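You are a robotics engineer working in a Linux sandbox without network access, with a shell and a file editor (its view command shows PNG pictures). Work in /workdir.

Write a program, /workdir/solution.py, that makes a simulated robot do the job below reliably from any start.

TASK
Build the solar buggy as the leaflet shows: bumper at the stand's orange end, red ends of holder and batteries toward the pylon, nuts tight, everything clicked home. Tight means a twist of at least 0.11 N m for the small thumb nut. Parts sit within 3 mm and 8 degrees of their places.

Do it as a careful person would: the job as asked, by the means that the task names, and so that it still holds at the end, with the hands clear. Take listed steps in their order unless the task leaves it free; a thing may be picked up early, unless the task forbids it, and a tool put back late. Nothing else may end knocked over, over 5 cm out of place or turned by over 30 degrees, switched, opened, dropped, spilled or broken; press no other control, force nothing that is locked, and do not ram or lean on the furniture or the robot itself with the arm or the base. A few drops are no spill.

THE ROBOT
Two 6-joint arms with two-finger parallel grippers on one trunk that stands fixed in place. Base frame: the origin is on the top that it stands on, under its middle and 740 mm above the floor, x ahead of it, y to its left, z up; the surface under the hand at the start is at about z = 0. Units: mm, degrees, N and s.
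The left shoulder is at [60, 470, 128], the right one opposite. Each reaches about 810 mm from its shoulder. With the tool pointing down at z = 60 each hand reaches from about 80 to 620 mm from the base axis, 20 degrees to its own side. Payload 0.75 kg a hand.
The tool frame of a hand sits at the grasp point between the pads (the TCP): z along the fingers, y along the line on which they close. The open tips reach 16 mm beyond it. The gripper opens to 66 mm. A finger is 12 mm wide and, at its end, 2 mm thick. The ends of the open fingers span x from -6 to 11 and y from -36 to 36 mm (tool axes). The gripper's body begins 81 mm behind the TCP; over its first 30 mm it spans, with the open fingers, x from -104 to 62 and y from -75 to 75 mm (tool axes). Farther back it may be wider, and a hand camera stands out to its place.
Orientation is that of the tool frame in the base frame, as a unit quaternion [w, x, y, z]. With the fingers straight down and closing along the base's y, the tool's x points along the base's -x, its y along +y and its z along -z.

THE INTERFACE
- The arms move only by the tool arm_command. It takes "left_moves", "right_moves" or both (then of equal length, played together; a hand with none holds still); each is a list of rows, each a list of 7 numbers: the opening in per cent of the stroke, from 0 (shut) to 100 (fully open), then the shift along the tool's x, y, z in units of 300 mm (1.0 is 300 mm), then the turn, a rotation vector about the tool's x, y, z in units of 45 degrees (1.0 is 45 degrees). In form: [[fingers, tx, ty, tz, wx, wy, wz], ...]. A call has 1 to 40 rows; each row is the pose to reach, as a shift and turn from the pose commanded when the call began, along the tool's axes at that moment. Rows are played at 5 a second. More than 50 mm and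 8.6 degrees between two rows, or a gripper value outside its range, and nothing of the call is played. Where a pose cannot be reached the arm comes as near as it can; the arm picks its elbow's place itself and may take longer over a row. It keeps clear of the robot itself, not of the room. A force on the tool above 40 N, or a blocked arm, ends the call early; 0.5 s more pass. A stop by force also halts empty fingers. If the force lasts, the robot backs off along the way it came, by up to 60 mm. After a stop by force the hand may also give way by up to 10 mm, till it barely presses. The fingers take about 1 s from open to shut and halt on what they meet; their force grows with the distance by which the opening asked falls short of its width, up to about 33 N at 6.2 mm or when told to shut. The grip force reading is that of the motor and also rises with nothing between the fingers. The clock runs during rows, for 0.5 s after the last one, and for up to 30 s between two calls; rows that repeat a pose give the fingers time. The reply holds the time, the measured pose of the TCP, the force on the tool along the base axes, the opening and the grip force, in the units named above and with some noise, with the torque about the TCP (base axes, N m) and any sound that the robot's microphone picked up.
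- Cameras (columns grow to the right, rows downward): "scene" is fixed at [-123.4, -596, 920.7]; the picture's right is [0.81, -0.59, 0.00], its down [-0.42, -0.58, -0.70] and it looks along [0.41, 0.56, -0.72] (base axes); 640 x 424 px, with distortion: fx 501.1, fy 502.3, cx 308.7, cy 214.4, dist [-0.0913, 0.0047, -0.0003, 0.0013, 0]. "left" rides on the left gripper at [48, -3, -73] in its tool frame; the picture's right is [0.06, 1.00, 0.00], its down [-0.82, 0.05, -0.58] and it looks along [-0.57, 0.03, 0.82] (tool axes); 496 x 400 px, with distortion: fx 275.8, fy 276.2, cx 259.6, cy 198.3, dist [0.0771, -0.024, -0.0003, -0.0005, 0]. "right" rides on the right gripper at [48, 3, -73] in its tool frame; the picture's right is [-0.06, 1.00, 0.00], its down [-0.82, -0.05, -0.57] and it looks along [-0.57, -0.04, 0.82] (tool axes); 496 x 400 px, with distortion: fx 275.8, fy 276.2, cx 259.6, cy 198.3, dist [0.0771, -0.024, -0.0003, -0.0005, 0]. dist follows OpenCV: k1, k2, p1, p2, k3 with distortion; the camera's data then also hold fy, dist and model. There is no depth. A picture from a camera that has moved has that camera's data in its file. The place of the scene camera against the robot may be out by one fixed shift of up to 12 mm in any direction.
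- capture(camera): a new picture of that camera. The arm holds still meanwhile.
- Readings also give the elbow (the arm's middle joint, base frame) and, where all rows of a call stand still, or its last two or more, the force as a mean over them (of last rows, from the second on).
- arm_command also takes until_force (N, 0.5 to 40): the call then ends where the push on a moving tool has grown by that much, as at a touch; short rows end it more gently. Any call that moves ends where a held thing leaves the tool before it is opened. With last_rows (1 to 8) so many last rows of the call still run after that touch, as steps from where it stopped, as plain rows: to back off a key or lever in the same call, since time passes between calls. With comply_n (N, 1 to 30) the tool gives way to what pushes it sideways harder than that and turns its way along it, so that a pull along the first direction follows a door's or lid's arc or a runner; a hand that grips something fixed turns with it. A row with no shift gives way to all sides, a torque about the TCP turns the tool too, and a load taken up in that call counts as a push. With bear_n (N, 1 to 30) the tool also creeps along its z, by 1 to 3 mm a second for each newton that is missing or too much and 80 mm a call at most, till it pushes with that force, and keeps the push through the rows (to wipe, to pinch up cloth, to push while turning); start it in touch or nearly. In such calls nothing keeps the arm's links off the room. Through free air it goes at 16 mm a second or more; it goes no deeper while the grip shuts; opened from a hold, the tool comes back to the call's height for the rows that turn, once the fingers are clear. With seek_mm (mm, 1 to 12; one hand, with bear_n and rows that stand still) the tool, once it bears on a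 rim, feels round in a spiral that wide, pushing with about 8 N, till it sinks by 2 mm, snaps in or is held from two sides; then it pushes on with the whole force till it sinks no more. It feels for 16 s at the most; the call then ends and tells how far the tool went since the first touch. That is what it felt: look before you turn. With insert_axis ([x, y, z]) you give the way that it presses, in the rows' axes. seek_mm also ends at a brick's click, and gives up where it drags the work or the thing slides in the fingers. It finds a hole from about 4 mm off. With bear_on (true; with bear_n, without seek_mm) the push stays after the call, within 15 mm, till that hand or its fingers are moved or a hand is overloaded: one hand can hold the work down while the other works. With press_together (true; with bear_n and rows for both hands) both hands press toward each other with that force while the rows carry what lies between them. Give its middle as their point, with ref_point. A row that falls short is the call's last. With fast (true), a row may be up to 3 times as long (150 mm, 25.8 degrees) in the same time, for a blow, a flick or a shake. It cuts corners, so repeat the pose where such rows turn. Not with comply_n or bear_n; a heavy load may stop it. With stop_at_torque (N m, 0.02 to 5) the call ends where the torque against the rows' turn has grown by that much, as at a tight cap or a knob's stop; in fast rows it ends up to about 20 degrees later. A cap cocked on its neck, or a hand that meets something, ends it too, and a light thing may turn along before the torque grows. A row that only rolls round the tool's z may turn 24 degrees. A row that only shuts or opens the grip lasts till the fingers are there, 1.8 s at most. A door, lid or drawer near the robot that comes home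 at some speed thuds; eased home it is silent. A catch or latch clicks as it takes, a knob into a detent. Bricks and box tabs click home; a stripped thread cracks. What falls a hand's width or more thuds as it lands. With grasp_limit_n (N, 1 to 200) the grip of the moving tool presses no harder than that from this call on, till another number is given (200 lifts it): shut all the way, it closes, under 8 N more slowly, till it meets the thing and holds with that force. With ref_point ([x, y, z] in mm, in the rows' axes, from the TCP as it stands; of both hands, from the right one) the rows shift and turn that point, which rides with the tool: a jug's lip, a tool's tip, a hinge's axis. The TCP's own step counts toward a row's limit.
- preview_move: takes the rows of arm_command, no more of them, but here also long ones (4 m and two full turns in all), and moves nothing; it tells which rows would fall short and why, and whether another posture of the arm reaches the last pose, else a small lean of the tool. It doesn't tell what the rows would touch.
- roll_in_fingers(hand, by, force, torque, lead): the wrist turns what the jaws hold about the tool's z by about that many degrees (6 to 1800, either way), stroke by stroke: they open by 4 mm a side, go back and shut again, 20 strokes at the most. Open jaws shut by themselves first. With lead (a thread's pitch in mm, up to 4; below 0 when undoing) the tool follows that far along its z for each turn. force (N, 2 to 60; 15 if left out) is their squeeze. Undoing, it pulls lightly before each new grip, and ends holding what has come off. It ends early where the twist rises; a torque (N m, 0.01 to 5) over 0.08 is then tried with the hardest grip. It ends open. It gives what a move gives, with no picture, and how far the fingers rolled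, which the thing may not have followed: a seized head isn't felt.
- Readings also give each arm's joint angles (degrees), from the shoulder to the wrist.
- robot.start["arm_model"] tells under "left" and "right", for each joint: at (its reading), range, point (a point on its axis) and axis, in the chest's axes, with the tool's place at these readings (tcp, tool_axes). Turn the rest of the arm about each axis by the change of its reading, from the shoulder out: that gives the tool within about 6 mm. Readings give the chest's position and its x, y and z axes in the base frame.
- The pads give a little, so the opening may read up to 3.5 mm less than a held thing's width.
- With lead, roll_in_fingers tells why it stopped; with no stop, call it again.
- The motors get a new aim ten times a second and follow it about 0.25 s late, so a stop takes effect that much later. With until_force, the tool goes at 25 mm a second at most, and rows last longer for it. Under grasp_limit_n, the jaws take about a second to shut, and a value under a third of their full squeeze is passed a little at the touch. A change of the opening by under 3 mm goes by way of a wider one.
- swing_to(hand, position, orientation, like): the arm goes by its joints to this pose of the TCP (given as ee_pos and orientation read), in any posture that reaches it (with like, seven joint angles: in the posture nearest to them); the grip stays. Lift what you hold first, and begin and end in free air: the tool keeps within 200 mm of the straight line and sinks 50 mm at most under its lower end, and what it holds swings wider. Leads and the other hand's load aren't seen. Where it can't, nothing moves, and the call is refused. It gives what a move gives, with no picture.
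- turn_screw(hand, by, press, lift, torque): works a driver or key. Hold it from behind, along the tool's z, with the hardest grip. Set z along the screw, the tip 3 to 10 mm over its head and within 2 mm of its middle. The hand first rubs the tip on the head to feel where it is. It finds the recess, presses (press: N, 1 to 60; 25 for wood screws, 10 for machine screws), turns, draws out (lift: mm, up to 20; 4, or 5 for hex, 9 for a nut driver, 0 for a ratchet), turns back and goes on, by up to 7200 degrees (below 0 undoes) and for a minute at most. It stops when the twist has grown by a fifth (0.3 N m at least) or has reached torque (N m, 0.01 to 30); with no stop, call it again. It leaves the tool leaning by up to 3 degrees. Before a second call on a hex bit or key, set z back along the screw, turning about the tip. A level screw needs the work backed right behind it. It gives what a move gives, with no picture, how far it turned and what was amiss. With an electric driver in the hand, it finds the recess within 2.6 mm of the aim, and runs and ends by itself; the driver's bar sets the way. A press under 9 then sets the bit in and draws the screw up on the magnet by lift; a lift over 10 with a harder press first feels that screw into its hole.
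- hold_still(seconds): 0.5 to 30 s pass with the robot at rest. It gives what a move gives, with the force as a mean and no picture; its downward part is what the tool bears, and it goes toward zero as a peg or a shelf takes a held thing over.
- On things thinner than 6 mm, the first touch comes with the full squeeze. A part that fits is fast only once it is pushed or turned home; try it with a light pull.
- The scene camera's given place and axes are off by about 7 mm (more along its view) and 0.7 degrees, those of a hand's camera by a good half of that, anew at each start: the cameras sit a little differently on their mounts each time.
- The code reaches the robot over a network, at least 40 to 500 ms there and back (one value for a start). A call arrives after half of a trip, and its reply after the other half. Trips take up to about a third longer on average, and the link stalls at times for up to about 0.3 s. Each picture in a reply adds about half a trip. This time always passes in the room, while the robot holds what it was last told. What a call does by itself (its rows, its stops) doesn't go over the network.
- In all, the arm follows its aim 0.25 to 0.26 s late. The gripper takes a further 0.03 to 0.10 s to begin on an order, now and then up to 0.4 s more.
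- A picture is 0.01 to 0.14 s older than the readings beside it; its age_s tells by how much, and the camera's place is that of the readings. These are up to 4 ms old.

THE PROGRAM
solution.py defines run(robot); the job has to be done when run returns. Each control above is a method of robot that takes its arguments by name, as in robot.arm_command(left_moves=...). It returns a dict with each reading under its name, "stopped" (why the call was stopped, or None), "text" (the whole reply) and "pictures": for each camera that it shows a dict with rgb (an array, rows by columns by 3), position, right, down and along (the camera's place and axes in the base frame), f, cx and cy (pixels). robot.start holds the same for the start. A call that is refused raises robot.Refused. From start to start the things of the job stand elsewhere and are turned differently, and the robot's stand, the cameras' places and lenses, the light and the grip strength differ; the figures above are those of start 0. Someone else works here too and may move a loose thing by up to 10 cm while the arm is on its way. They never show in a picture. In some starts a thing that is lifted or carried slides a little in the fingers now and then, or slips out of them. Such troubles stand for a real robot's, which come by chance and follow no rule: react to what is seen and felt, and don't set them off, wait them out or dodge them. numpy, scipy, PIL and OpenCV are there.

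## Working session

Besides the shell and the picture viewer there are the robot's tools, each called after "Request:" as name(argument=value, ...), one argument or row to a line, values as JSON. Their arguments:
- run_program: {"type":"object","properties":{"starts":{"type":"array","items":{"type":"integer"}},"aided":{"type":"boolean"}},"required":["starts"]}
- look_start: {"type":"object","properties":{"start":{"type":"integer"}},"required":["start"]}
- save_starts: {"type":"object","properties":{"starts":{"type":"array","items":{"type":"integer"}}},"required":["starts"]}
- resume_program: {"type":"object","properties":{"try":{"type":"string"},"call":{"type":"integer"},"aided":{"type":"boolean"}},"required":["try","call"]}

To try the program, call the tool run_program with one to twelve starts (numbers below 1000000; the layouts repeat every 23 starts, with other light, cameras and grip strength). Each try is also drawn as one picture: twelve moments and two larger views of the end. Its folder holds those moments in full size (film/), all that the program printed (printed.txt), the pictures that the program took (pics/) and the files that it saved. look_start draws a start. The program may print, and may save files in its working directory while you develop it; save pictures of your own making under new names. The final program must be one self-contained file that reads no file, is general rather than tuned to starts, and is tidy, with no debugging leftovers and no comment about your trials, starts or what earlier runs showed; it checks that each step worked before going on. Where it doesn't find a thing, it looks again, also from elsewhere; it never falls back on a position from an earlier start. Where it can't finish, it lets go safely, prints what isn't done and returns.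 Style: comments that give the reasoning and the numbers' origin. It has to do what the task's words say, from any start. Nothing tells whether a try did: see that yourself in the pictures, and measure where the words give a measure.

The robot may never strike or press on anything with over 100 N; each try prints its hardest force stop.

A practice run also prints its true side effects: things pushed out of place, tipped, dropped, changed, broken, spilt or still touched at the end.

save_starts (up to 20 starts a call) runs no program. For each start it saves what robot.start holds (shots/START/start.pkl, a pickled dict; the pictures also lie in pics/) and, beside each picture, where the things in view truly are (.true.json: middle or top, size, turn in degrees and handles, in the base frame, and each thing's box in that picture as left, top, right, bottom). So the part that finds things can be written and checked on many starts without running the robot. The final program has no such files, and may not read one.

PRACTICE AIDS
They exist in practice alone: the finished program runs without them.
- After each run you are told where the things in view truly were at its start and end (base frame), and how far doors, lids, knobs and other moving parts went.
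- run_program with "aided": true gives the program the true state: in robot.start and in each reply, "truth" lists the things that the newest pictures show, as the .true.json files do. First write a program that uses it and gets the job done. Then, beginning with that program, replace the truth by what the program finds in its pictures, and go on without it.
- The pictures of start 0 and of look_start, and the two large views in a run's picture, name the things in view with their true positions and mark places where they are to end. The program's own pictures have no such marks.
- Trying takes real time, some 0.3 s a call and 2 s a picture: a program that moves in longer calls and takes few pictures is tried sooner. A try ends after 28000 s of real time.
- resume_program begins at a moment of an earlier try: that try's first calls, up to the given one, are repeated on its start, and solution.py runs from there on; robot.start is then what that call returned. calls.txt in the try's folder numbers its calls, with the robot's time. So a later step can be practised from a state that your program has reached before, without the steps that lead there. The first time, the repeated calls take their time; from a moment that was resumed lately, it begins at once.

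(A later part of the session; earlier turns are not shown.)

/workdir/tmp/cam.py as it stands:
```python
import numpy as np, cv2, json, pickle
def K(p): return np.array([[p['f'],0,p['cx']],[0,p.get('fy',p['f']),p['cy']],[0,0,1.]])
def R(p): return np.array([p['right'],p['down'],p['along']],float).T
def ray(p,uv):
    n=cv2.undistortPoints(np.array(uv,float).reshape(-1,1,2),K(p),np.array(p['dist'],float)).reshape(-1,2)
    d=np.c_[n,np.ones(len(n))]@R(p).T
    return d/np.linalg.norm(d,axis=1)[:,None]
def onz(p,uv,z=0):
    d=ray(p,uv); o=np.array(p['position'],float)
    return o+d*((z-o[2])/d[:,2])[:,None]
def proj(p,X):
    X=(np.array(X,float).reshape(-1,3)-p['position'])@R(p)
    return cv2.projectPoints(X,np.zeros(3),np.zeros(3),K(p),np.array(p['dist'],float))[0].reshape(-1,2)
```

View /workdir/tmp/m.png

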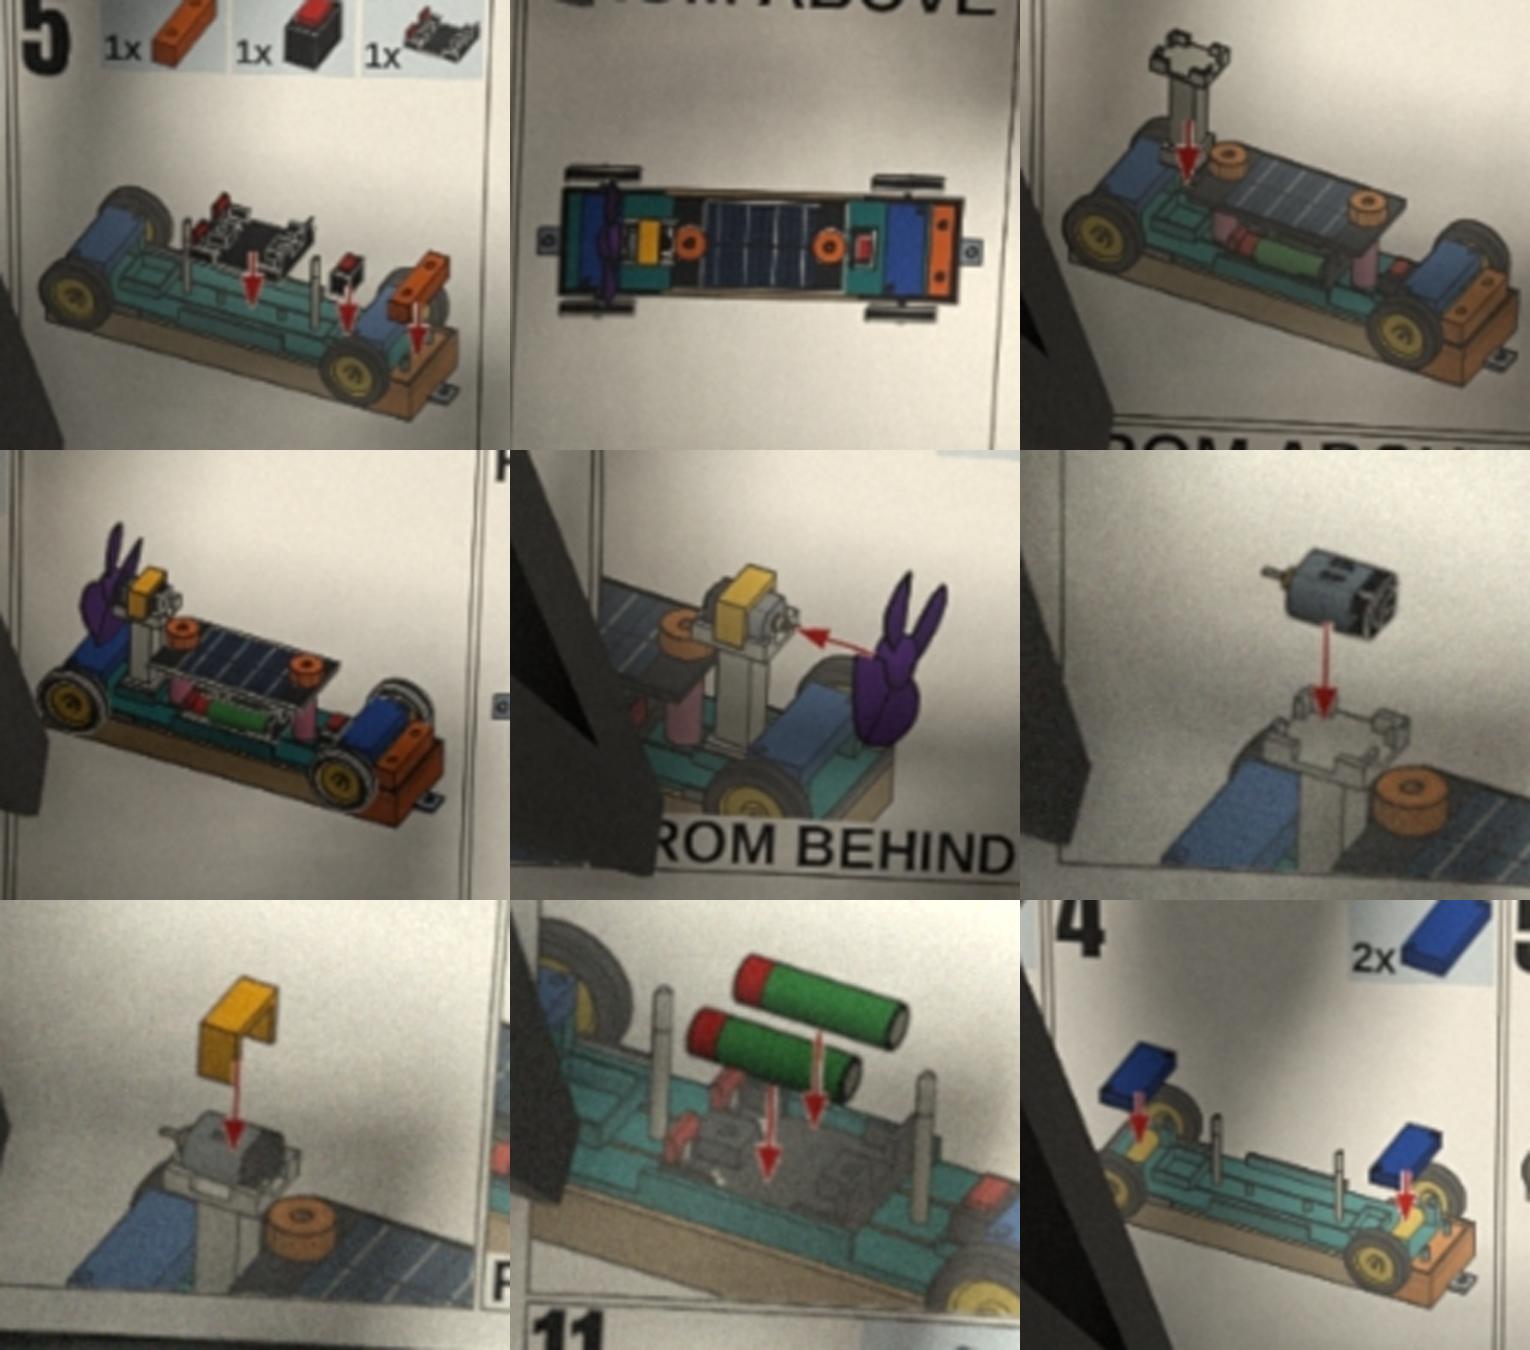

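View /workdir/runs/003_start0/film.png

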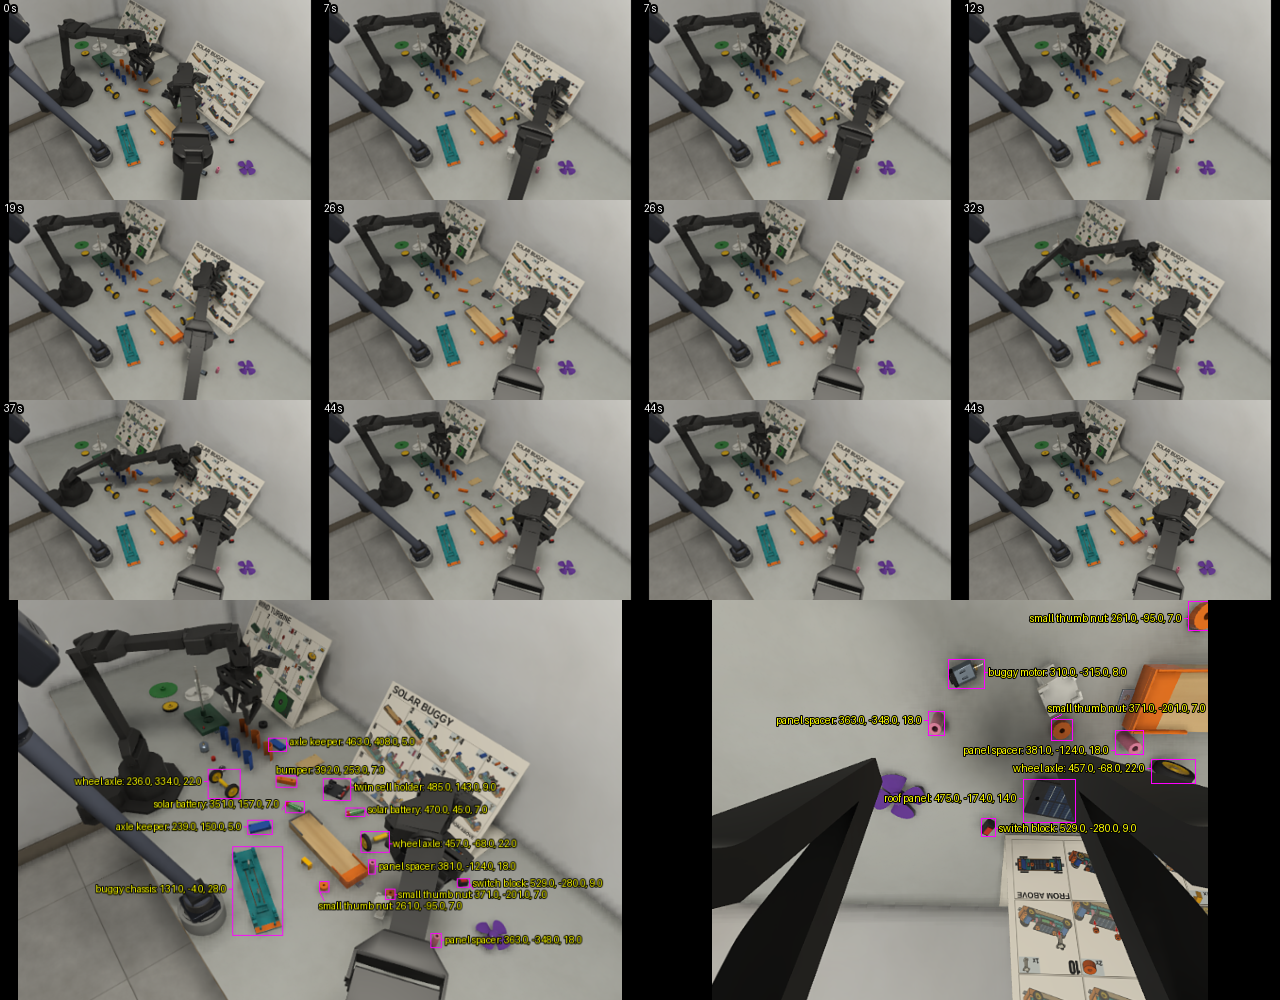

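```bash
cd /workdir; python3 - <<'E'
import json,collections,numpy as np
D=collections.defaultdict(list)
for s in range(20):
    d=json.load(open(f'shots/{s}/pics/000_scene.true.json'))
    for t in d['things']: D[t['name']].append((s,*t['centre'],t['yaw'],t['tilt']))
for n,v in D.items():
    print(n, set((x[3],x[5]) for x in v)); print('  ',' '.join(f'{x[0]}:({x[1]:.0f},{x[2]:.0f},{x[4]:.0f})' for x in v))
E
```

```text
buggy chassis {(28.0, 0)}
   0:(131,-4,-107) 1:(449,7,-103) 2:(397,23,-89) 3:(206,-108,-90) 4:(470,-26,-83) 5:(471,47,-85) 6:(427,-81,-92) 7:(444,67,-96) 8:(438,-101,-95) 9:(455,-10,-90) 10:(383,55,-98) 11:(480,-6,-86) 12:(462,-9,-89) 13:(405,-60,-90) 14:(405,40,-90) 15:(472,-50,-90) 16:(420,-56,-97) 17:(463,-28,-88) 18:(453,-56,-98) 19:(455,40,-90)
wheel axle {(22.0, 0)}
   0:(457,-68,79) 0:(236,334,5) 1:(157,-133,-82) 1:(304,239,166) 2:(250,204,-55) 2:(84,263,97) 3:(427,-36,-95) 3:(188,209,-65) 4:(289,147,-93) 4:(193,51,23) 5:(235,3,150) 6:(104,-146,-61) 6:(151,-10,-85) 7:(213,73,140) 7:(266,361,-5) 8:(180,-164,49) 8:(233,47,-27) 9:(175,138,-105) 9:(503,166,173) 10:(203,-21,-145) 10:(138,85,84) 11:(197,-74,1) 11:(192,288,68) 12:(183,72,91) 12:(119,181,-108) 13:(112,-24,20) 13:(85,136,139) 14:(138,-17,35) 14:(386,227,151) 15:(182,51,7) 15:(192,320,107) 16:(559,309,-152) 16:(107,171,156) 17:(263,176,110) 17:(152,72,61) 18:(211,199,-85) 18:(222,49,158) 19:(209,14,171) 19:(260,281,121)
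panel spacer {(18.0, 0)}
   0:(381,-124,-143) 0:(363,-348,139) 1:(477,-365,167) 1:(228,-270,-127) 2:(215,-131,-77) 2:(390,-268,128) 3:(192,-283,176) 3:(368,-469,171) 4:(273,-239,61) 4:(214,-74,158) 5:(267,-322,59) 5:(240,-230,174) 6:(224,-144,165) 6:(501,-400,87) 7:(524,-203,-175) 7:(363,-273,64) 8:(332,-150,46) 8:(235,-301,177) 9:(527,-308,-2) 9:(263,145,54) 10:(204,-110,-27) 10:(521,-300,-156) 11:(259,59,-157) 12:(181,-126,-2) 12:(362,-269,-145) 13:(118,-112,-68) 13:(168,70,-132) 14:(192,188,-161) 14:(236,-205,136) 15:(266,-77,8) 15:(187,-127,12) 16:(81,-138,93) 16:(176,-67,121) 17:(186,7,159) 17:(186,-146,108) 18:(163,-235,-65) 18:(559,-314,-79) 19:(392,89,138) 19:(311,-273,56)
roof panel {(14.0, 0)}
   0:(475,-174,-101) 1:(485,-182,-87) 2:(442,-172,-88) 3:(486,-224,-86) 4:(466,-216,-88) 5:(485,-138,-90) 6:(435,-288,-90) 7:(465,-168,-92) 8:(443,-295,-96) 9:(500,-220,-89) 10:(441,-153,-94) 11:(472,-196,-83) 12:(480,-199,-91) 13:(443,-242,-88) 14:(450,-155,-86) 15:(467,-251,-83) 16:(435,-238,-90) 17:(481,-218,-85) 18:(476,-276,-90) 19:(483,-144,-88)
buggy motor {(8.0, 90)}
   0:(310,-315,-155) 1:(273,-277,169) 2:(375,-184,177) 3:(358,-355,172) 4:(303,-348,-145) 5:(389,-258,177) 6:(272,-340,153) 7:(287,-90,-149) 8:(367,-293,151) 9:(411,-290,175) 10:(373,-225,150) 11:(390,-308,-174) 12:(367,-319,-174) 13:(295,-289,142) 14:(239,-141,-178) 15:(397,-327,-176) 16:(225,-200,-140) 18:(404,-317,-162) 19:(442,-239,153)
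axle keeper {(5.0, 0)}
   0:(239,150,-107) 0:(463,408,-172) 1:(209,-41,-32) 1:(598,244,-84) 2:(86,45,-107) 2:(564,254,-41) 3:(226,112,-92) 3:(546,316,-119) 4:(561,324,-164) 4:(157,161,-101) 5:(503,423,35) 5:(291,335,-40) 6:(433,307,-143) 6:(346,87,-151) 7:(132,306,-145) 7:(646,338,-110) 8:(113,111,5) 8:(78,-92,137) 9:(232,-75,109) 9:(391,328,90) 10:(246,333,127) 10:(188,182,152) 11:(104,-11,134) 11:(230,165,-88) 12:(325,183,-172) 12:(288,293,-154) 13:(210,-43,-92) 13:(259,165,143) 14:(162,129,-177) 14:(279,231,87) 15:(333,190,-159) 15:(215,-45,145) 16:(255,117,71) 16:(335,103,-8) 17:(628,180,-69) 17:(465,357,16) 18:(321,113,-77) 18:(402,128,-141) 19:(391,280,12) 19:(214,115,76)
bumper {(7.0, 0)}
   0:(392,253,-142) 1:(378,266,-139) 2:(367,262,-176) 3:(319,216,-127) 4:(333,216,-65) 5:(385,276,-105) 6:(221,128,22) 7:(479,280,-60) 8:(239,145,-157) 9:(336,263,-24) 10:(267,252,86) 11:(307,207,-122) 12:(352,277,-16) 14:(358,337,-150) 15:(382,251,-80) 16:(235,238,-142) 17:(279,304,160) 18:(287,278,-11) 19:(267,390,147)
twin cell holder {(9.0, 0)}
   0:(485,143,113) 1:(478,184,-88) 2:(440,190,-90) 3:(614,224,-168) 4:(665,190,-8) 5:(492,230,-103) 6:(431,95,-118) 7:(376,265,-74) 8:(367,98,-96) 9:(423,175,111) 10:(393,245,-67) 11:(456,210,-80) 12:(472,163,90) 13:(409,147,40) 14:(540,317,121) 15:(433,144,-60) 16:(426,130,7) 17:(459,144,-102) 18:(505,155,-87) 19:(482,211,-106)
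solar battery {(11.0, 7), (7.0, 0), (7.0, 23), (7.0, 125)}
   0:(470,45,-18) 0:(351,157,-68) 1:(662,305,37) 1:(257,59,113) 2:(491,244,93) 2:(210,37,8) 3:(406,145,32) 3:(474,81,77) 4:(384,58,134) 4:(497,364,-90) 5:(369,212,-152) 5:(273,246,74) 6:(359,-53,-116) 6:(273,89,-119) 7:(394,370,86) 7:(509,170,-88) 8:(420,260,-7) 8:(529,210,-152) 9:(392,89,-50) 9:(561,360,114) 10:(467,131,107) 10:(323,228,96) 11:(528,372,93) 11:(298,314,13) 12:(630,349,93) 12:(136,269,59) 13:(439,353,-44) 13:(554,236,-176) 14:(427,376,-175) 14:(166,306,71) 15:(394,4,54) 15:(485,320,-16) 16:(430,322,163) 16:(212,4,-128) 17:(573,332,89) 17:(384,105,-97) 18:(618,205,-136) 18:(416,260,-92) 19:(409,199,-174) 19:(519,417,17)
switch block {(9.0, 0)}
   0:(529,-280,-120) 1:(591,-260,88) 2:(120,-90,-74) 3:(264,-258,-92) 4:(223,-131,13) 5:(349,-147,99) 6:(149,-282,-111) 7:(216,-39,7) 8:(210,-437,-131) 9:(177,-204,19) 10:(411,-386,-125) 11:(451,-288,3) 12:(216,-122,155) 13:(169,-109,-24) 14:(82,-246,46) 15:(237,-130,134) 16:(347,-162,90) 17:(404,-244,80) 18:(270,-323,-5) 19:(384,-195,57)
small thumb nut {(7.0, 0)}
   0:(261,-95,-117) 0:(371,-201,-34) 1:(287,-185,142) 1:(259,-129,-133) 2:(226,-181,-36) 2:(222,-254,-157) 3:(360,-227,-74) 3:(312,-271,-54) 4:(375,-201,142) 4:(355,-340,-100) 5:(378,-194,-135) 5:(280,-243,-86) 6:(194,-267,-128) 6:(196,-319,165) 7:(297,-147,137) 7:(397,-232,-32) 8:(283,-295,-146) 8:(300,-463,-172) 9:(226,-127,-153) 9:(273,-160,-153) 10:(246,-151,-166) 10:(241,-250,51) 11:(101,-91,-165) 11:(315,-229,-124) 12:(247,-181,-99) 12:(403,-258,-164) 13:(168,-175,67) 13:(95,-258,-1) 14:(217,-44,-100) 14:(224,-85,-113) 15:(262,-236,59) 15:(250,-433,87) 16:(197,-251,58) 17:(217,-36,-104) 17:(222,-199,135) 18:(358,-265,88) 18:(299,-399,-38) 19:(221,-91,-60) 19:(150,-270,125)
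motor pylon {(34.0, 0)}
   5:(282,-171,61) 11:(389,-120,-136) 13:(232,-231,29) 16:(332,-258,147) 17:(382,-168,81)
```

```bash
cd /workdir; cat > solution.py <<'E'
import numpy as np, pickle, time, os
from scipy.spatial.transform import Rotation as Rot
def pose(r,h):
    q=r[h+'_orientation']; return np.array(r[h+'_ee_pos'],float), Rot.from_quat([q[1],q[2],q[3],q[0]]).as_matrix()
DOWN=np.diag([-1.,1,-1])
def run(robot):
    t0=time.time()
    print(os.getcwd(), os.cpu_count(), [a for a in dir(robot) if a[0]!='_'])
    cmd={h:pose(robot.start,h) for h in ('left','right')}
    log=[]
    def go(h,p,Rm,g=100,hold=1):
        p0,R0=cmd[h]
        d=R0.T@(np.array(p)-p0); w=Rot.from_matrix(R0.T@Rm).as_rotvec(degrees=True)
        n=int(max(1,np.ceil(np.linalg.norm(d)/40),np.ceil(np.linalg.norm(w)/8)))
        rows=[[g,*(d*k/n/300),*(w*k/n/45)] for k in range(1,n+1)]
        r=robot.arm_command(**{h+'_moves':rows+[rows[-1]]*hold})
        cmd[h]=(np.array(p,float),Rm)
        log.append((h,cmd[h],r))
        pm,Rr=pose(r,h)
        print(np.round(p,1),np.round(pm-p,1),np.round(Rot.from_matrix(Rr@Rm.T).as_rotvec(degrees=True),1),r[h+'_force'],r['time_s'])
        return r
    go('left',[300,300,250],DOWN)
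    P=np.array([320,-60,120.])
    go('right',P,DOWN)
    for k in range(3): go('right',P,DOWN,hold=5)
    for ax in range(3):
        print('axis',ax)
        for s in (1,2,3,5,8,12,11,10,8,5,0,-5,-12,0):
            go('right',P+np.eye(3)[ax]*s,DOWN)
    pickle.dump((robot.start['arm_model'],log),open('log.pkl','wb'))
    print(time.time()-t0)
E
```

```text
(no output)
```

Request:
run_program(
  starts=[0],
)

```text
start 0: the program ran to its end; ended at 66 s after 47 calls; force stops 0; side effects: none; picture: runs/004_start0/film.png
truly, at the start (base frame, mm): buggy chassis middle [131.0, -4.0, 28.0], turned -107.0 degrees; wheel axle middle [457.0, -68.0, 22.0], turned 79.0 degrees; wheel axle middle [236.0, 334.0, 22.0], turned 5.0 degrees; panel spacer middle [381.0, -124.0, 18.0], turned -143.0 degrees; panel spacer middle [363.0, -348.0, 18.0], turned 139.0 degrees; roof panel middle [475.0, -174.0, 14.0], turned -101.0 degrees; buggy motor middle [310.0, -315.0, 8.0], turned -155.0 degrees; axle keeper middle [239.0, 150.0, 5.0], turned -107.0 degrees; axle keeper middle [463.0, 408.0, 5.0], turned -172.0 degrees; bumper middle [392.0, 253.0, 7.0], turned -142.0 degrees; twin cell holder middle [485.0, 143.0, 9.0], turned 113.0 degrees; solar battery middle [470.0, 45.0, 7.0], turned -18.0 degrees; solar battery middle [351.0, 157.0, 7.0], turned -68.0 degrees; switch block middle [529.0, -280.0, 9.0], turned -120.0 degrees; small thumb nut middle [261.0, -95.0, 7.0], turned -117.0 degrees; small thumb nut middle [371.0, -201.0, 7.0], turned -34.0 degrees
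truly, at the end (base frame, mm): buggy chassis middle [131.0, -4.0, 28.0], turned -107.0 degrees; wheel axle middle [457.0, -68.0, 22.0], turned 79.0 degrees; wheel axle middle [236.0, 334.0, 22.0], turned 5.0 degrees; panel spacer middle [381.0, -124.0, 18.0], turned -143.0 degrees; panel spacer middle [363.0, -348.0, 18.0], turned 139.0 degrees; roof panel middle [475.0, -174.0, 14.0], turned -101.0 degrees; buggy motor middle [310.0, -315.0, 8.0], turned -155.0 degrees; axle keeper middle [239.0, 150.0, 5.0], turned -107.0 degrees; axle keeper middle [463.0, 408.0, 5.0], turned -172.0 degrees; bumper middle [392.0, 253.0, 7.0], turned -142.0 degrees; twin cell holder middle [485.0, 143.0, 9.0], turned 113.0 degrees; solar battery middle [470.0, 45.0, 7.0], turned -18.0 degrees; solar battery middle [351.0, 157.0, 7.0], turned -68.0 degrees; switch block middle [529.0, -280.0, 9.0], turned -120.0 degrees; small thumb nut middle [261.0, -95.0, 7.0], turned -117.0 degrees; small thumb nut middle [371.0, -201.0, 7.0], turned -34.0 degrees
 2.7] [ 0.  -0.1 -0.1] [1.9, 2.9, 2.2] 22.0
[325. -60. 120.] [ 1.6 -0.5 -0.6] [-0.3  0.2 -0.1] [3.2, 4.1, 1.6] 23.3
[320. -60. 120.] [ 1.5 -0.6 -6.2] [-0.8  0.5  0. ] [4.9, 5.9, 2.3] 24.6
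[315. -60. 120.] [ 1.9 -0.5 -9.9] [-1.1  0.7  0. ] [5.7, 7.8, 0.2] 26.0
[308. -60. 120.] [  1.6  -1.  -11.9] [-1.4  0.8 -0.1] [5.7, 8.4, 0.4] 27.3
[320. -60. 120.] [-2.3 -1.1 -6. ] [-0.6  0.3  0. ] [-2.4, -3.0, -3.4] 28.6
axis 1
[320. -59. 120.] [-1.2 -1.  -2.8] [-0.5  0.2  0. ] [-3.7, -5.1, -1.7] 29.9
[320. -58. 120.] [-0.4 -1.2 -1.3] [-0.2  0.   0. ] [-3.8, -6.1, -2.0] 31.3
[320. -57. 120.] [-0.2 -1.6 -0.3] [-0.1  0.   0. ] [-4.3, -5.8, -3.3] 32.7
[320. -55. 120.] [ 0.4 -2.1  2.8] [ 0.2 -0.2  0. ] [-4.7, -7.6, -1.8] 34.0
[320. -52. 120.] [ 0.7 -2.   3.6] [ 0.2 -0.2  0. ] [-5.0, -7.9, -2.2] 35.3
[320. -48. 120.] [ 1.  -1.7  3.4] [ 0.3 -0.3  0. ] [-4.4, -8.8, -1.5] 36.7
[320. -49. 120.] [ 1.  -0.5  3.5] [ 0.3 -0.3  0. ] [-3.2, -6.2, -1.8] 38.0
[320. -50. 120.] [1.  0.5 3.4] [ 0.3 -0.3  0. ] [-0.6, -1.1, 0.0] 39.3
[320. -52. 120.] [0.  0.6 0.4] [-0.1  0.   0. ] [2.9, 4.5, 2.1] 40.6
[320. -55. 120.] [-0.9  1.4 -4. ] [-0.6  0.3 -0.1] [3.0, 5.7, 2.2] 42.1
[320. -60. 120.] [ -1.1   1.2 -11.5] [-1.3  0.8  0. ] [5.0, 9.4, 1.5] 43.4
[320. -65. 120.] [ -0.3   0.5 -12.9] [-1.4  0.8  0. ] [6.0, 9.3, 0.4] 44.8
[320. -72. 120.] [ -0.9   0.9 -11.9] [-1.4  0.8 -0.1] [5.1, 9.1, 1.5] 46.1
[320. -60. 120.] [ 0.3 -2.4 -0.1] [ 0.  -0.1  0. ] [-2.9, -7.4, -2.5] 47.4
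axis 2
[320. -60. 121.] [ 0.4 -1.8  0.4] [ 0.  -0.1  0. ] [-4.3, -6.5, -2.7] 48.8
[320. -60. 122.] [ 0.1 -2.   0.1] [-0.1  0.   0. ] [-4.4, -6.6, -2.0] 50.2
[320. -60. 123.] [ 0.5 -1.6  0.6] [ 0.  -0.1  0. ] [-4.1, -7.0, -1.1] 51.6
[320. -60. 125.] [ 0.1 -2.  -0.9] [-0.2  0.   0. ] [-3.5, -5.5, -3.0] 52.9
[320. -60. 128.] [ 0.7 -1.7 -1.1] [-0.2  0.   0.1] [-2.6, -6.7, -2.8] 54.2
[320. -60. 132.] [ 0.2 -1.6 -2.3] [-0.3  0.1  0.1] [-3.4, -5.3, -3.5] 55.5
[320. -60. 131.] [ 0.3 -1.3 -1. ] [-0.2  0.1  0.1] [-3.4, -5.7, -1.7] 56.8
[320. -60. 130.] [ 0.3 -1.2  0.1] [-0.2  0.   0.1] [0.4, 0.1, 0.5] 58.1
[320. -60. 128.] [ 0.5 -0.6  1.9] [-0.1  0.   0.1] [1.4, 1.0, 1.4] 59.4
[320. -60. 125.] [1.1 0.4 4.2] [ 0.2 -0.2  0.1] [2.0, 2.7, 3.2] 60.7
[320. -60. 120.] [0.7 0.  4.5] [ 0.2 -0.2  0.1] [2.1, 1.8, 2.7] 62.0
[320. -60. 115.] [0.8 0.2 5.7] [ 0.3 -0.3  0.1] [0.6, 0.9, 2.6] 63.3
[320. -60. 108.] [0.9 0.2 8. ] [ 0.6 -0.5  0.1] [0.7, 0.7, 3.9] 64.7
[320. -60. 120.] [-0.5 -1.7 -1.3] [-0.2  0.   0.1] [-3.3, -5.2, -2.6] 65.9
24.908714056015015
```

```bash
cd /workdir; head -c 900 runs/004_start0/printed.txt; cat > tmp/kin.py <<'E'
import numpy as np
from scipy.spatial.transform import Rotation as Rot
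J=[0,1,3,4,5,6]
def rv(w):
    t=np.linalg.norm(w)
    if t<1e-12: return np.eye(3)
    k=w/t; K=np.array([[0,-k[2],k[1]],[k[2],0,-k[0]],[-k[1],k[0],0]])
    return np.eye(3)+np.sin(t)*K+(1-np.cos(t))*K@K
class Kin:
    def __init__(s,m,chest=(0,0,128)):
        s.q0=np.radians(np.array(m['at'])[J]); s.pt=np.array(m['point'])[J]+chest; s.ax=np.array(m['axis'])[J]; s.ax/=np.linalg.norm(s.ax,axis=1)[:,None]
        s.p=np.array(m['tcp'])+chest; s.R=Rot.from_matrix(np.array(m['tool_axes']).T).as_matrix()
    def fk(s,q):
        R=np.eye(3);t=np.zeros(3);P=[];A=[]
        for i in range(6):
            P.append(R@s.pt[i]+t);A.append(R@s.ax[i])
            Ri=rv(s.ax[i]*(q[i]-s.q0[i])); t=t+R@(s.pt[i]-Ri@s.pt[i]); R=R@Ri
        p=R@s.p+t; P=np.array(P);A=np.array(A)
        return p,R@s.R,np.vstack([np.cross(A,p-P).T,A.T])
    def ik(s,p,R,q):
        q=q.copy()
        for i in range(30):
            pp,RR,Jm=s.fk(q); e=np.r_[p-pp,Rot.from_matrix(R@RR.T).as_rotvec()]
            d=np.linalg.solve(Jm,e); q+=d*min(1,0.3/max(1e-9,abs(d).max()))
            if abs(d).max()<1e-6: break
        return q
def pose(r,h):
    q=r[h+'_orientation']; return np.array(r[h+'_ee_pos'],float), Rot.from_quat([q[1],q[2],q[3],q[0]]).as_matrix()
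E
cd tmp; python3 - <<'E'
from kin import *
import pickle
np.set_printoptions(precision=2,suppress=True,linewidth=200)
m,log=pickle.load(open('../runs/004_start0/log.pkl','rb'))
k=Kin(m['right']);ql=k.q0;qml=ql
for h,c,r in log[1:]:
    qr=np.radians(np.array(r['right_joint angles'])[J])
    qc=k.ik(*c,qr); qm=k.ik(*pose(r,h),qr)
    print(c[0],'dcmd',np.degrees(qc-ql),'err',np.degrees(qm-qc),'read-ik',np.degrees(qr-qm).round(1));ql=qc
E
```

```text
/workdir/runs/004_start0 2 ['Refused', 'start']
[300 300 250] [ 1.6 -1.9 -2.1] [ 0.   0.3 -0.1] [4.7, -4.4, 2.4] 1.7
[320. -60. 120.] [ 0.8 -2.2  5.4] [ 0.1  0.  -0.1] [-1.7, -4.4, 1.4] 3.4
[320. -60. 120.] [ 0.8 -1.9  5.2] [ 0.1 -0.1 -0.1] [-1.5, -3.1, 0.9] 5.5
[320. -60. 120.] [ 0.7 -1.7  4.9] [ 0.1 -0.1 -0.1] [-1.7, -2.2, 0.8] 7.7
[320. -60. 120.] [ 0.5 -1.8  5. ] [ 0.1 -0.1  0. ] [-2.5, -2.5, 0.4] 9.8
axis 0
[321. -60. 120.] [-0.5 -1.7  4.9] [ 0.1 -0.1  0. ] [-3.5, -4.6, -0.9] 11.2
[322. -60. 120.] [-1.4 -1.5  4.9] [ 0.1 -0.1  0. ] [-3.5, -4.9, 0.0] 12.6
[323. -60. 120.] [-1.8 -1.2  4. ] [ 0.  -0.1  0. ] [-5.3, -7.5, -1.6] 13.9
[325. -60. 120.] [-1.6 -0.6  4. ] [ 0.2 -0.2 -0.1] [-4.8, -7.3, -1.9] 15.4
[328. -60. 120.] [-1.2  0.   3.6] [ 0.2 -0.2 -0.1] [-6.1, -7.2, -3.0] 16.7
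[332. -60. 120.] [-1.5  0.4  3.6] [ 0.2 -0.2 -0.1] [-5.2, -7.7, -1.9] 18.0
[331. -60. 120.] [0.  0.4 4.1] [ 0.[320. -60. 120.] dcmd [  5.89  10.99   1.72   0.01 -13.42   5.94] err [-0.24 -0.55 -0.14  0.06  0.6  -0.14] read-ik [ 0.   0.  -0.  -0.1  0.1 -0. ]
[320. -60. 120.] dcmd [-0. -0.  0. -0.  0. -0.] err [-0.19 -0.54 -0.12 -0.04  0.5  -0.07] read-ik [-0.  -0.  -0.1 -0.   0.2 -0.1]
[320. -60. 120.] dcmd [ 0.  0. -0.  0.  0.  0.] err [-0.16 -0.5  -0.12 -0.04  0.47 -0.04] read-ik [-0.   0.1 -0.1 -0.   0.1 -0.1]
[320. -60. 120.] dcmd [0. 0. 0. 0. 0. 0.] err [-0.15 -0.55 -0.07 -0.04  0.46 -0.14] read-ik [-0.1  0.1 -0.2 -0.   0.1 -0. ]
[321. -60. 120.] dcmd [-0.1   0.11 -0.19 -0.    0.07 -0.1 ] err [-0.04 -0.64  0.1  -0.04  0.38 -0.04] read-ik [-0.1  0.1 -0.2 -0.   0.1 -0. ]
[322. -60. 120.] dcmd [-0.1   0.11 -0.19 -0.    0.07 -0.1 ] err [ 0.06 -0.71  0.21 -0.04  0.34  0.06] read-ik [-0.1  0.1 -0.2 -0.   0.1 -0. ]
[323. -60. 120.] dcmd [-0.1   0.11 -0.19 -0.    0.07 -0.1 ] err [ 0.14 -0.6   0.21 -0.1   0.33  0.16] read-ik [-0.1  0.   0.   0.1  0.  -0. ]
[325. -60. 120.] dcmd [-0.2   0.23 -0.38 -0.    0.15 -0.2 ] err [ 0.15 -0.66  0.31 -0.07  0.03  0.27] read-ik [ 0.   0.1 -0.1  0.   0.2 -0. ]
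[328. -60. 120.] dcmd [-0.29  0.35 -0.58 -0.    0.23 -0.29] err [ 0.15 -0.49  0.12 -0.07  0.06  0.27] read-ik [ 0.  0. -0.  0.  0. -0.]
[332. -60. 120.] dcmd [-0.39  0.47 -0.79 -0.    0.31 -0.39] err [ 0.2  -0.46  0.07 -0.07  0.08  0.32] read-ik [-0.  0. -0.  0. -0. -0.]
[331. -60. 120.] dcmd [ 0.1  -0.12  0.2   0.   -0.08  0.1 ] err [ 0.05 -0.3  -0.3  -0.07  0.28  0.18] read-ik [ 0.  -0.   0.1  0.  -0.1 -0.1]
[330. -60. 120.] dcmd [ 0.1  -0.12  0.2   0.   -0.08  0.1 ] err [-0.06 -0.22 -0.45 -0.07  0.35  0.07] read-ik [ 0.   0.  -0.1  0.  -0.  -0. ]
[328. -60. 120.] dcmd [ 0.2  -0.24  0.39  0.   -0.15  0.2 ] err [-0.2   0.1  -0.69 -0.1   0.53 -0.07] read-ik [-0.  -0.1  0.1  0.1 -0.1 -0.1]
[325. -60. 120.] dcmd [ 0.29 -0.35  0.58  0.   -0.23  0.29] err [-0.19  0.43 -0.58  0.    0.57 -0.08] read-ik [-0.  -0.  -0.  -0.   0.  -0.1]
[320. -60. 120.] dcmd [ 0.5  -0.57  0.94  0.   -0.37  0.5 ] err [-0.17  0.97 -0.39 -0.05  0.34 -0.16] read-ik [ 0.1 -0.  -0.1  0.   0.  -0. ]
[315. -60. 120.] dcmd [ 0.5  -0.56  0.91  0.   -0.36  0.5 ] err [-0.21  1.47 -0.49 -0.03  0.35 -0.21] read-ik [-0.   0.  -0.1 -0.   0.1  0. ]
[308. -60. 120.] dcmd [ 0.71 -0.76  1.24  0.   -0.48  0.71] err [-0.21  1.61 -0.31 -0.03  0.29 -0.09] read-ik [-0.   0.1 -0.1 -0.   0.1 -0.1]
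[320. -60. 120.] dcmd [-1.21  1.32 -2.15 -0.    0.83 -1.21] err [ 0.17  0.25  0.75 -0.01 -0.33  0.17] read-ik [ 0.   0.  -0.1 -0.   0.1  0.1]
[320. -59. 120.] dcmd [ 0.06  0.18 -0.29  0.    0.11  0.06] err [ 0.08  0.16  0.28 -0.05  0.07  0.09] read-ik [-0.1 -0.1  0.1  0.  -0.1 -0. ]
[320. -58. 120.] dcmd [ 0.06  0.18 -0.29  0.    0.12  0.06] err [ 0.01 -0.07  0.37 -0.12 -0.1   0.03] read-ik [-0.1 -0.  -0.   0.1 -0.1 -0. ]
[320. -57. 120.] dcmd [ 0.06  0.18 -0.3   0.    0.12  0.06] err [-0.06 -0.23  0.43 -0.06 -0.11 -0.05] read-ik [-0.  -0.1  0.   0.   0.  -0. ]
[320. -55. 120.] dcmd [ 0.12  0.36 -0.6   0.    0.24  0.12] err [-0.14 -0.66  0.55 -0.07 -0.2  -0.13] read-ik [ 0.   0.  -0.1  0.   0.1 -0. ]
[320. -52. 120.] dcmd [ 0.19  0.55 -0.91  0.    0.36  0.19] err [-0.16 -0.64  0.36 -0.07 -0.04 -0.15] read-ik [-0.  -0.1  0.1  0.  -0.  -0. ]
[320. -48. 120.] dcmd [ 0.24  0.74 -1.24  0.    0.49  0.24] err [-0.16 -0.67  0.45 -0.11 -0.26 -0.14] read-ik [ 0.   0.1 -0.2  0.1  0.2  0. ]
[320. -49. 120.] dcmd [-0.06 -0.19  0.31 -0.   -0.12 -0.06] err [-0.08 -0.44  0.07 -0.11 -0.09 -0.07] read-ik [-0.   0.1 -0.1  0.1  0.1  0. ]
[320. -50. 120.] dcmd [-0.06 -0.19  0.31 -0.   -0.12 -0.06] err [-0.02 -0.26 -0.23 -0.11  0.01 -0.01] read-ik [-0.   0.1 -0.1  0.1  0.2  0. ]
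[320. -52. 120.] dcmd [-0.12 -0.37  0.61 -0.   -0.24 -0.12] err [ 0.06  0.17 -0.36 -0.06  0.29  0.07] read-ik [ 0.   0.  -0.1  0.   0.   0.1]
[320. -55. 120.] dcmd [-0.19 -0.55  0.91 -0.   -0.36 -0.19] err [ 0.18  0.79 -0.53 -0.01  0.41  0.3 ] read-ik [-0.  -0.  -0.  -0.  -0.  -0.1]
[320. -60. 120.] dcmd [-0.31 -0.9   1.48 -0.   -0.58 -0.31] err [ 0.18  1.62 -0.43  0.01  0.31  0.18] read-ik [ 0.   0.  -0.1 -0.   0.1  0.1]
[320. -65. 120.] dcmd [-0.32 -0.88  1.44 -0.   -0.56 -0.32] err [ 0.09  1.71 -0.29 -0.07  0.17  0.1 ] read-ik [ 0.   0.  -0.1  0.   0.2  0.1]
[320. -72. 120.] dcmd [-0.46 -1.21  1.96 -0.   -0.75 -0.46] err [ 0.18  1.67 -0.38 -0.08  0.3   0.31] read-ik [-0.   0.1 -0.1  0.   0.1 -0.1]
[320. -60. 120.] dcmd [ 0.77  2.09 -3.4   0.    1.31  0.78] err [-0.14 -0.43  0.73 -0.1  -0.36 -0.13] read-ik [ 0.   0.1 -0.1  0.1  0.1 -0. ]
[320. -60. 121.] dcmd [ 0.   -0.03 -0.14 -0.    0.17  0.  ] err [-0.11 -0.33  0.47 -0.1  -0.2  -0.1 ] read-ik [ 0.   0.   0.   0.1 -0.  -0.1]
[320. -60. 122.] dcmd [ 0.   -0.03 -0.14 -0.    0.17  0.  ] err [-0.11 -0.28  0.44 -0.06 -0.06 -0.1 ] read-ik [-0.   0.  -0.   0.  -0.  -0.1]
[320. -60. 123.] dcmd [ 0.   -0.03 -0.14 -0.    0.17  0.  ] err [-0.11 -0.29  0.37 -0.1  -0.13 -0.1 ] read-ik [-0.   0.1 -0.1  0.1  0.1 -0.1]
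[320. -60. 125.] dcmd [ 0.   -0.06 -0.28 -0.    0.35  0.  ] err [-0.09 -0.18  0.46 -0.12 -0.09 -0.07] read-ik [-0.  -0.  -0.   0.1 -0.  -0.1]
[320. -60. 128.] dcmd [ 0.   -0.09 -0.43 -0.    0.52  0.  ] err [-0.13 -0.05  0.29 -0.12 -0.05 -0.22] read-ik [ 0.  -0.   0.1  0.1 -0.1  0.1]
[320. -60. 132.] dcmd [ 0.   -0.11 -0.58 -0.    0.7   0.  ] err [-0.08  0.06  0.34 -0.09 -0.05 -0.19] read-ik [-0.  -0.   0.  -0.  -0.1  0. ]
[320. -60. 131.] dcmd [-0.    0.03  0.15  0.   -0.18 -0.  ] err [-0.1   0.02  0.16 -0.03  0.07 -0.21] read-ik [-0.  -0.  -0.  -0.1 -0.   0. ]
[320. -60. 130.] dcmd [-0.    0.03  0.15  0.   -0.17 -0.  ] err [-0.06 -0.04  0.05 -0.12  0.19 -0.15] read-ik [-0.1  0.  -0.1 -0.   0.  -0. ]
[320. -60. 128.] dcmd [-0.    0.06  0.29  0.   -0.35 -0.  ] err [-0.06 -0.03 -0.31 -0.06  0.44 -0.17] read-ik [ 0.  -0.1 -0.  -0.1  0.   0. ]
[320. -60. 125.] dcmd [-0.    0.09  0.43  0.   -0.52 -0.  ] err [-0.06 -0.17 -0.54 -0.07  0.39 -0.16] read-ik [ 0.   0.1 -0.1 -0.1  0.1 -0. ]
[320. -60. 120.] dcmd [-0.    0.17  0.7   0.   -0.86 -0.  ] err [-0.04 -0.3  -0.37 -0.07  0.36 -0.14] read-ik [ 0.   0.1 -0.1 -0.1  0.1  0.1]
[320. -60. 115.] dcmd [-0.    0.18  0.67  0.   -0.85 -0.  ] err [-0.02 -0.43 -0.4  -0.11  0.36 -0.12] read-ik [ 0.   0.  -0.  -0.  -0.   0.1]
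[320. -60. 108.] dcmd [-0.    0.28  0.91  0.   -1.18 -0.  ] err [-0.04 -0.71 -0.39 -0.08  0.37 -0.14] read-ik [ 0.   0.  -0.  -0.1  0.   0.1]
[320. -60. 120.] dcmd [ 0.   -0.46 -1.58 -0.    2.03  0.  ] err [-0.01 -0.17  0.53 -0.12 -0.17 -0.1 ] read-ik [-0.  -0.1  0.  -0.  -0.1  0. ]
```

```bash
cd /workdir; cat > solution.py <<'E'
import numpy as np, pickle, time, os
from scipy.spatial.transform import Rotation as Rot
def pose(r,h):
    q=r[h+'_orientation']; return np.array(r[h+'_ee_pos'],float), Rot.from_quat([q[1],q[2],q[3],q[0]]).as_matrix()
DOWN=np.diag([-1.,1,-1])
def Rz(a): return Rot.from_euler('z',a,degrees=True).as_matrix()
def Ry(a): return Rot.from_euler('y',a,degrees=True).as_matrix()
def run(robot):
    t0=time.time()
    cmd={h:pose(robot.start,h) for h in ('left','right')}
    log=[]
    def go(h,p,Rm,g=100,hold=1):
        p0,R0=cmd[h]
        d=R0.T@(np.array(p)-p0); w=Rot.from_matrix(R0.T@Rm).as_rotvec(degrees=True)
        n=int(max(1,np.ceil(np.linalg.norm(d)/40),np.ceil(np.linalg.norm(w)/8)))
        rows=[[g,*(d*k/n/300),*(w*k/n/45)] for k in range(1,n+1)]
        r=robot.arm_command(**{h+'_moves':rows+[rows[-1]]*hold})
        cmd[h]=(np.array(p,float),Rm)
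        pm,Rr=pose(r,h)
        if r['stopped'] or np.linalg.norm(pm-p)>18: print(h,np.round(p,1),np.round(pm-p,1),r['stopped'],r['text'][-200:])
        return r
    def look(h,name,x,y,top,yaws,tilts=(0,)):
        for yw in yaws:
          for t in tilts:
            Rm=Rz(yw)@Ry(t)@DOWN
            # camera axis aimed a little beyond the part
            tip=top+38
            off=Rm@np.array([48,0,-73.]); al=Rm@np.array([-0.45,0,0.89])
            cz=tip+off[2]; cam=np.array([x,y,top/2])-al*((top/2-cz)/al[2])
            p=cam-off
            c=cmd[h]
            go(h,[c[0][0],c[0][1],130],c[1],hold=0)
            go(h,[p[0],p[1],130],Rm,hold=0)
            go(h,p,Rm)
            r=robot.capture(camera=h); log.append((h,name,r))
    go('left',[300,300,250],DOWN)
    for name,x,y,top in (('motor',310,-315,30),('pylon',325,-225,67),('prop',475,-425,20),('spacer',363,-348,36),('nut',261,-95,20),('clip',262,-20,25),('stand1',335,-90,36),('stand2',325,0,30)):
        look('right',name,x,y,top,(0,90,180) if name!='prop' else (0,60))
    look('right','panel',475,-174,30,(0,-45,45))
    look('right','switch',529,-280,20,(0,-45,45))
    for y,x in ((-90,105),(-40,120),(30,141),(85,158)):
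        look('right','chassis',x,y,45,(73,163))
    go('right',[200,-100,200],Rz(90)@DOWN)
    go('right',[300,-300,250],DOWN)
    for name,x,y,top in (('keeper',239,150,15),('axle',236,334,43),('bumper',392,253,15),('battery',351,157,20),('stand3',320,95,30)):
        look('left',name,x,y,top,(0,-90,-180))
    look('left','holder',485,143,20,(0,-50,40))
    go('left',[300,300,250],DOWN)
    pickle.dump((robot.start['arm_model'],log),open('log.pkl','wb'))
    print(time.time()-t0)
E
cd tmp; python3 - <<'E'
from cam import *
s=pickle.load(open('../shots/0/start.pkl','rb'))['pictures']
print(onz(s['right'],[(145,48)],67),onz(s['right'],[(35,178)],5),onz(s['scene'],[(306,278),(324,303)],10),onz(s['right'],[(272,75)],25),onz(s['left'],[(212,82)],25))
E
```

```text
[[ 306.16647529 -207.64244009   67.        ]] [[ 439.83536968 -398.54019086    5.        ]] [[ 279.1989251   -36.42574363   10.        ]
 [ 270.91914858 -114.27167669   10.        ]] [[ 336.03357658 -117.70845786   25.        ]] [[334.22057068 109.16791585  25.        ]]
```

```bash
cd /workdir; sed -i "s/('pylon',325,-225,67),('prop',475,-425,20)/('pylon',303,-208,70),('prop',440,-400,20)/; s/('clip',262,-20,25),('stand1',335,-90,36),('stand2',325,0,30)/('clip',270,-20,25),('stand1',335,-90,36),('stand2',335,0,30)/; s/('stand3',320,95,30)/('stand3',330,95,30)/" solution.py
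```

```text
(no output)
```

Request:
run_program(
  starts=[0],
)

```text
start 0: the program ran to its end; ended at 404 s after 224 calls; force stops 0; side effects: none; picture: runs/005_start0/film.png
truly, at the start (base frame, mm): buggy chassis middle [131.0, -4.0, 28.0], turned -107.0 degrees; wheel axle middle [457.0, -68.0, 22.0], turned 79.0 degrees; wheel axle middle [236.0, 334.0, 22.0], turned 5.0 degrees; panel spacer middle [381.0, -124.0, 18.0], turned -143.0 degrees; panel spacer middle [363.0, -348.0, 18.0], turned 139.0 degrees; roof panel middle [475.0, -174.0, 14.0], turned -101.0 degrees; buggy motor middle [310.0, -315.0, 8.0], turned -155.0 degrees; axle keeper middle [239.0, 150.0, 5.0], turned -107.0 degrees; axle keeper middle [463.0, 408.0, 5.0], turned -172.0 degrees; bumper middle [392.0, 253.0, 7.0], turned -142.0 degrees; twin cell holder middle [485.0, 143.0, 9.0], turned 113.0 degrees; solar battery middle [470.0, 45.0, 7.0], turned -18.0 degrees; solar battery middle [351.0, 157.0, 7.0], turned -68.0 degrees; switch block middle [529.0, -280.0, 9.0], turned -120.0 degrees; small thumb nut middle [261.0, -95.0, 7.0], turned -117.0 degrees; small thumb nut middle [371.0, -201.0, 7.0], turned -34.0 degrees
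truly, at the end (base frame, mm): buggy chassis middle [131.0, -4.0, 28.0], turned -107.0 degrees; wheel axle middle [457.0, -68.0, 22.0], turned 79.0 degrees; wheel axle middle [236.0, 334.0, 22.0], turned 5.0 degrees; panel spacer middle [381.0, -124.0, 18.0], turned -143.0 degrees; panel spacer middle [363.0, -348.0, 18.0], turned 139.0 degrees; roof panel middle [475.0, -174.0, 14.0], turned -101.0 degrees; buggy motor middle [310.0, -315.0, 8.0], turned -155.0 degrees; axle keeper middle [239.0, 150.0, 5.0], turned -107.0 degrees; axle keeper middle [463.0, 408.0, 5.0], turned -172.0 degrees; bumper middle [392.0, 253.0, 7.0], turned -142.0 degrees; twin cell holder middle [485.0, 143.0, 9.0], turned 113.0 degrees; solar battery middle [470.0, 45.0, 7.0], turned -18.0 degrees; solar battery middle [351.0, 157.0, 7.0], turned -68.0 degrees; switch block middle [529.0, -280.0, 9.0], turned -120.0 degrees; small thumb nut middle [261.0, -95.0, 7.0], turned -117.0 degrees; small thumb nut middle [371.0, -201.0, 7.0], turned -34.0 degrees
right_elbow: [143.0, -295.8, 365.0]
right joints allow a turn about the tool's z of: [200.0, -150.0]
chest position: [0.1, 0.2, 128.0]
chest axes: [[1.0, 0.0, 0.0], [0.0, 1.0, 0.0], [0.0, 0.0, 1.0]]
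right [284.4 -20.  130. ] [ -1.2  -0.6 -19.2] None 9]
right_elbow: [152.9, -281.0, 349.9]
right joints allow a turn about the tool's z of: [290.0, -50.0]
chest position: [0.1, 0.2, 128.0]
chest axes: [[1.0, 0.0, 0.0], [0.0, 1.0, 0.0], [0.0, 0.0, 1.0]]
right [335.  -15.7 130. ] [ -0.8  -0.8 -19.2] None ]
right_elbow: [183.1, -266.2, 320.0]
right joints allow a turn about the tool's z of: [200.0, -140.0]
chest position: [0.1, 0.2, 128.0]
chest axes: [[1.0, 0.0, 0.0], [0.0, 1.0, 0.0], [0.0, 0.0, 1.0]]
right [ 459.3 -174.   130. ] [ -1.8   0.1 -19.5] None ]
right_elbow: [225.8, -346.9, 354.0]
right joints allow a turn about the tool's z of: [130.0, -210.0]
chest position: [0.1, 0.2, 128.0]
chest axes: [[1.0, 0.0, 0.0], [0.0, 1.0, 0.0], [0.0, 0.0, 1.0]]
right [ 463.9 -185.1  130. ] [ -1.7   0.  -18.1] None ]
right_elbow: [226.1, -353.0, 356.9]
right joints allow a turn about the tool's z of: [180.0, -160.0]
chest position: [0.1, 0.2, 128.0]
chest axes: [[1.0, 0.0, 0.0], [0.0, 1.0, 0.0], [0.0, 0.0, 1.0]]
right [ 515.8 -280.   130. ] [ -2.2   0.2 -18.1] None ]
right_elbow: [247.0, -391.9, 356.9]
right joints allow a turn about the tool's z of: [150.0, -190.0]
chest position: [0.1, 0.2, 128.0]
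chest axes: [[1.0, 0.0, 0.0], [0.0, 1.0, 0.0], [0.0, 0.0, 1.0]]
right [ 519.7 -270.7  130. ] [ -1.8  -1.  -17.9] None ]
right_elbow: [250.8, -388.0, 352.0]
right joints allow a turn about the tool's z of: [100.0, -240.0]
chest position: [0.1, 0.2, 128.0]
chest axes: [[1.0, 0.0, 0.0], [0.0, 1.0, 0.0], [0.0, 0.0, 1.0]]
right [ 519.7 -289.3  130. ] [ -1.9   1.3 -18. ] None ]
right_elbow: [250.1, -396.1, 356.0]
right joints allow a turn about the tool's z of: [190.0, -150.0]
chest position: [0.1, 0.2, 128.0]
chest axes: [[1.0, 0.0, 0.0], [0.0, 1.0, 0.0], [0.0, 0.0, 1.0]]
right [135.3  11.4 130. ] [  0.8  -2.7 -17.9] None 0]
right_elbow: [90.0, -275.9, 363.2]
right joints allow a turn about the tool's z of: [160.0, -180.0]
chest position: [0.1, 0.2, 128.0]
chest axes: [[1.0, 0.0, 0.0], [0.0, 1.0, 0.0], [0.0, 0.0, 1.0]]
left [476.5 153.1 130. ] [ -3.1   0.2 -20.1] None .8]
right_elbow: [54.1, -473.8, 434.0]
left joints allow a turn about the tool's z of: [160.0, -180.0]
chest position: [0.1, 0.2, 128.0]
chest axes: [[1.0, 0.0, 0.0], [0.0, 1.0, 0.0], [0.0, 0.0, 1.0]]
171.88263583183289
```

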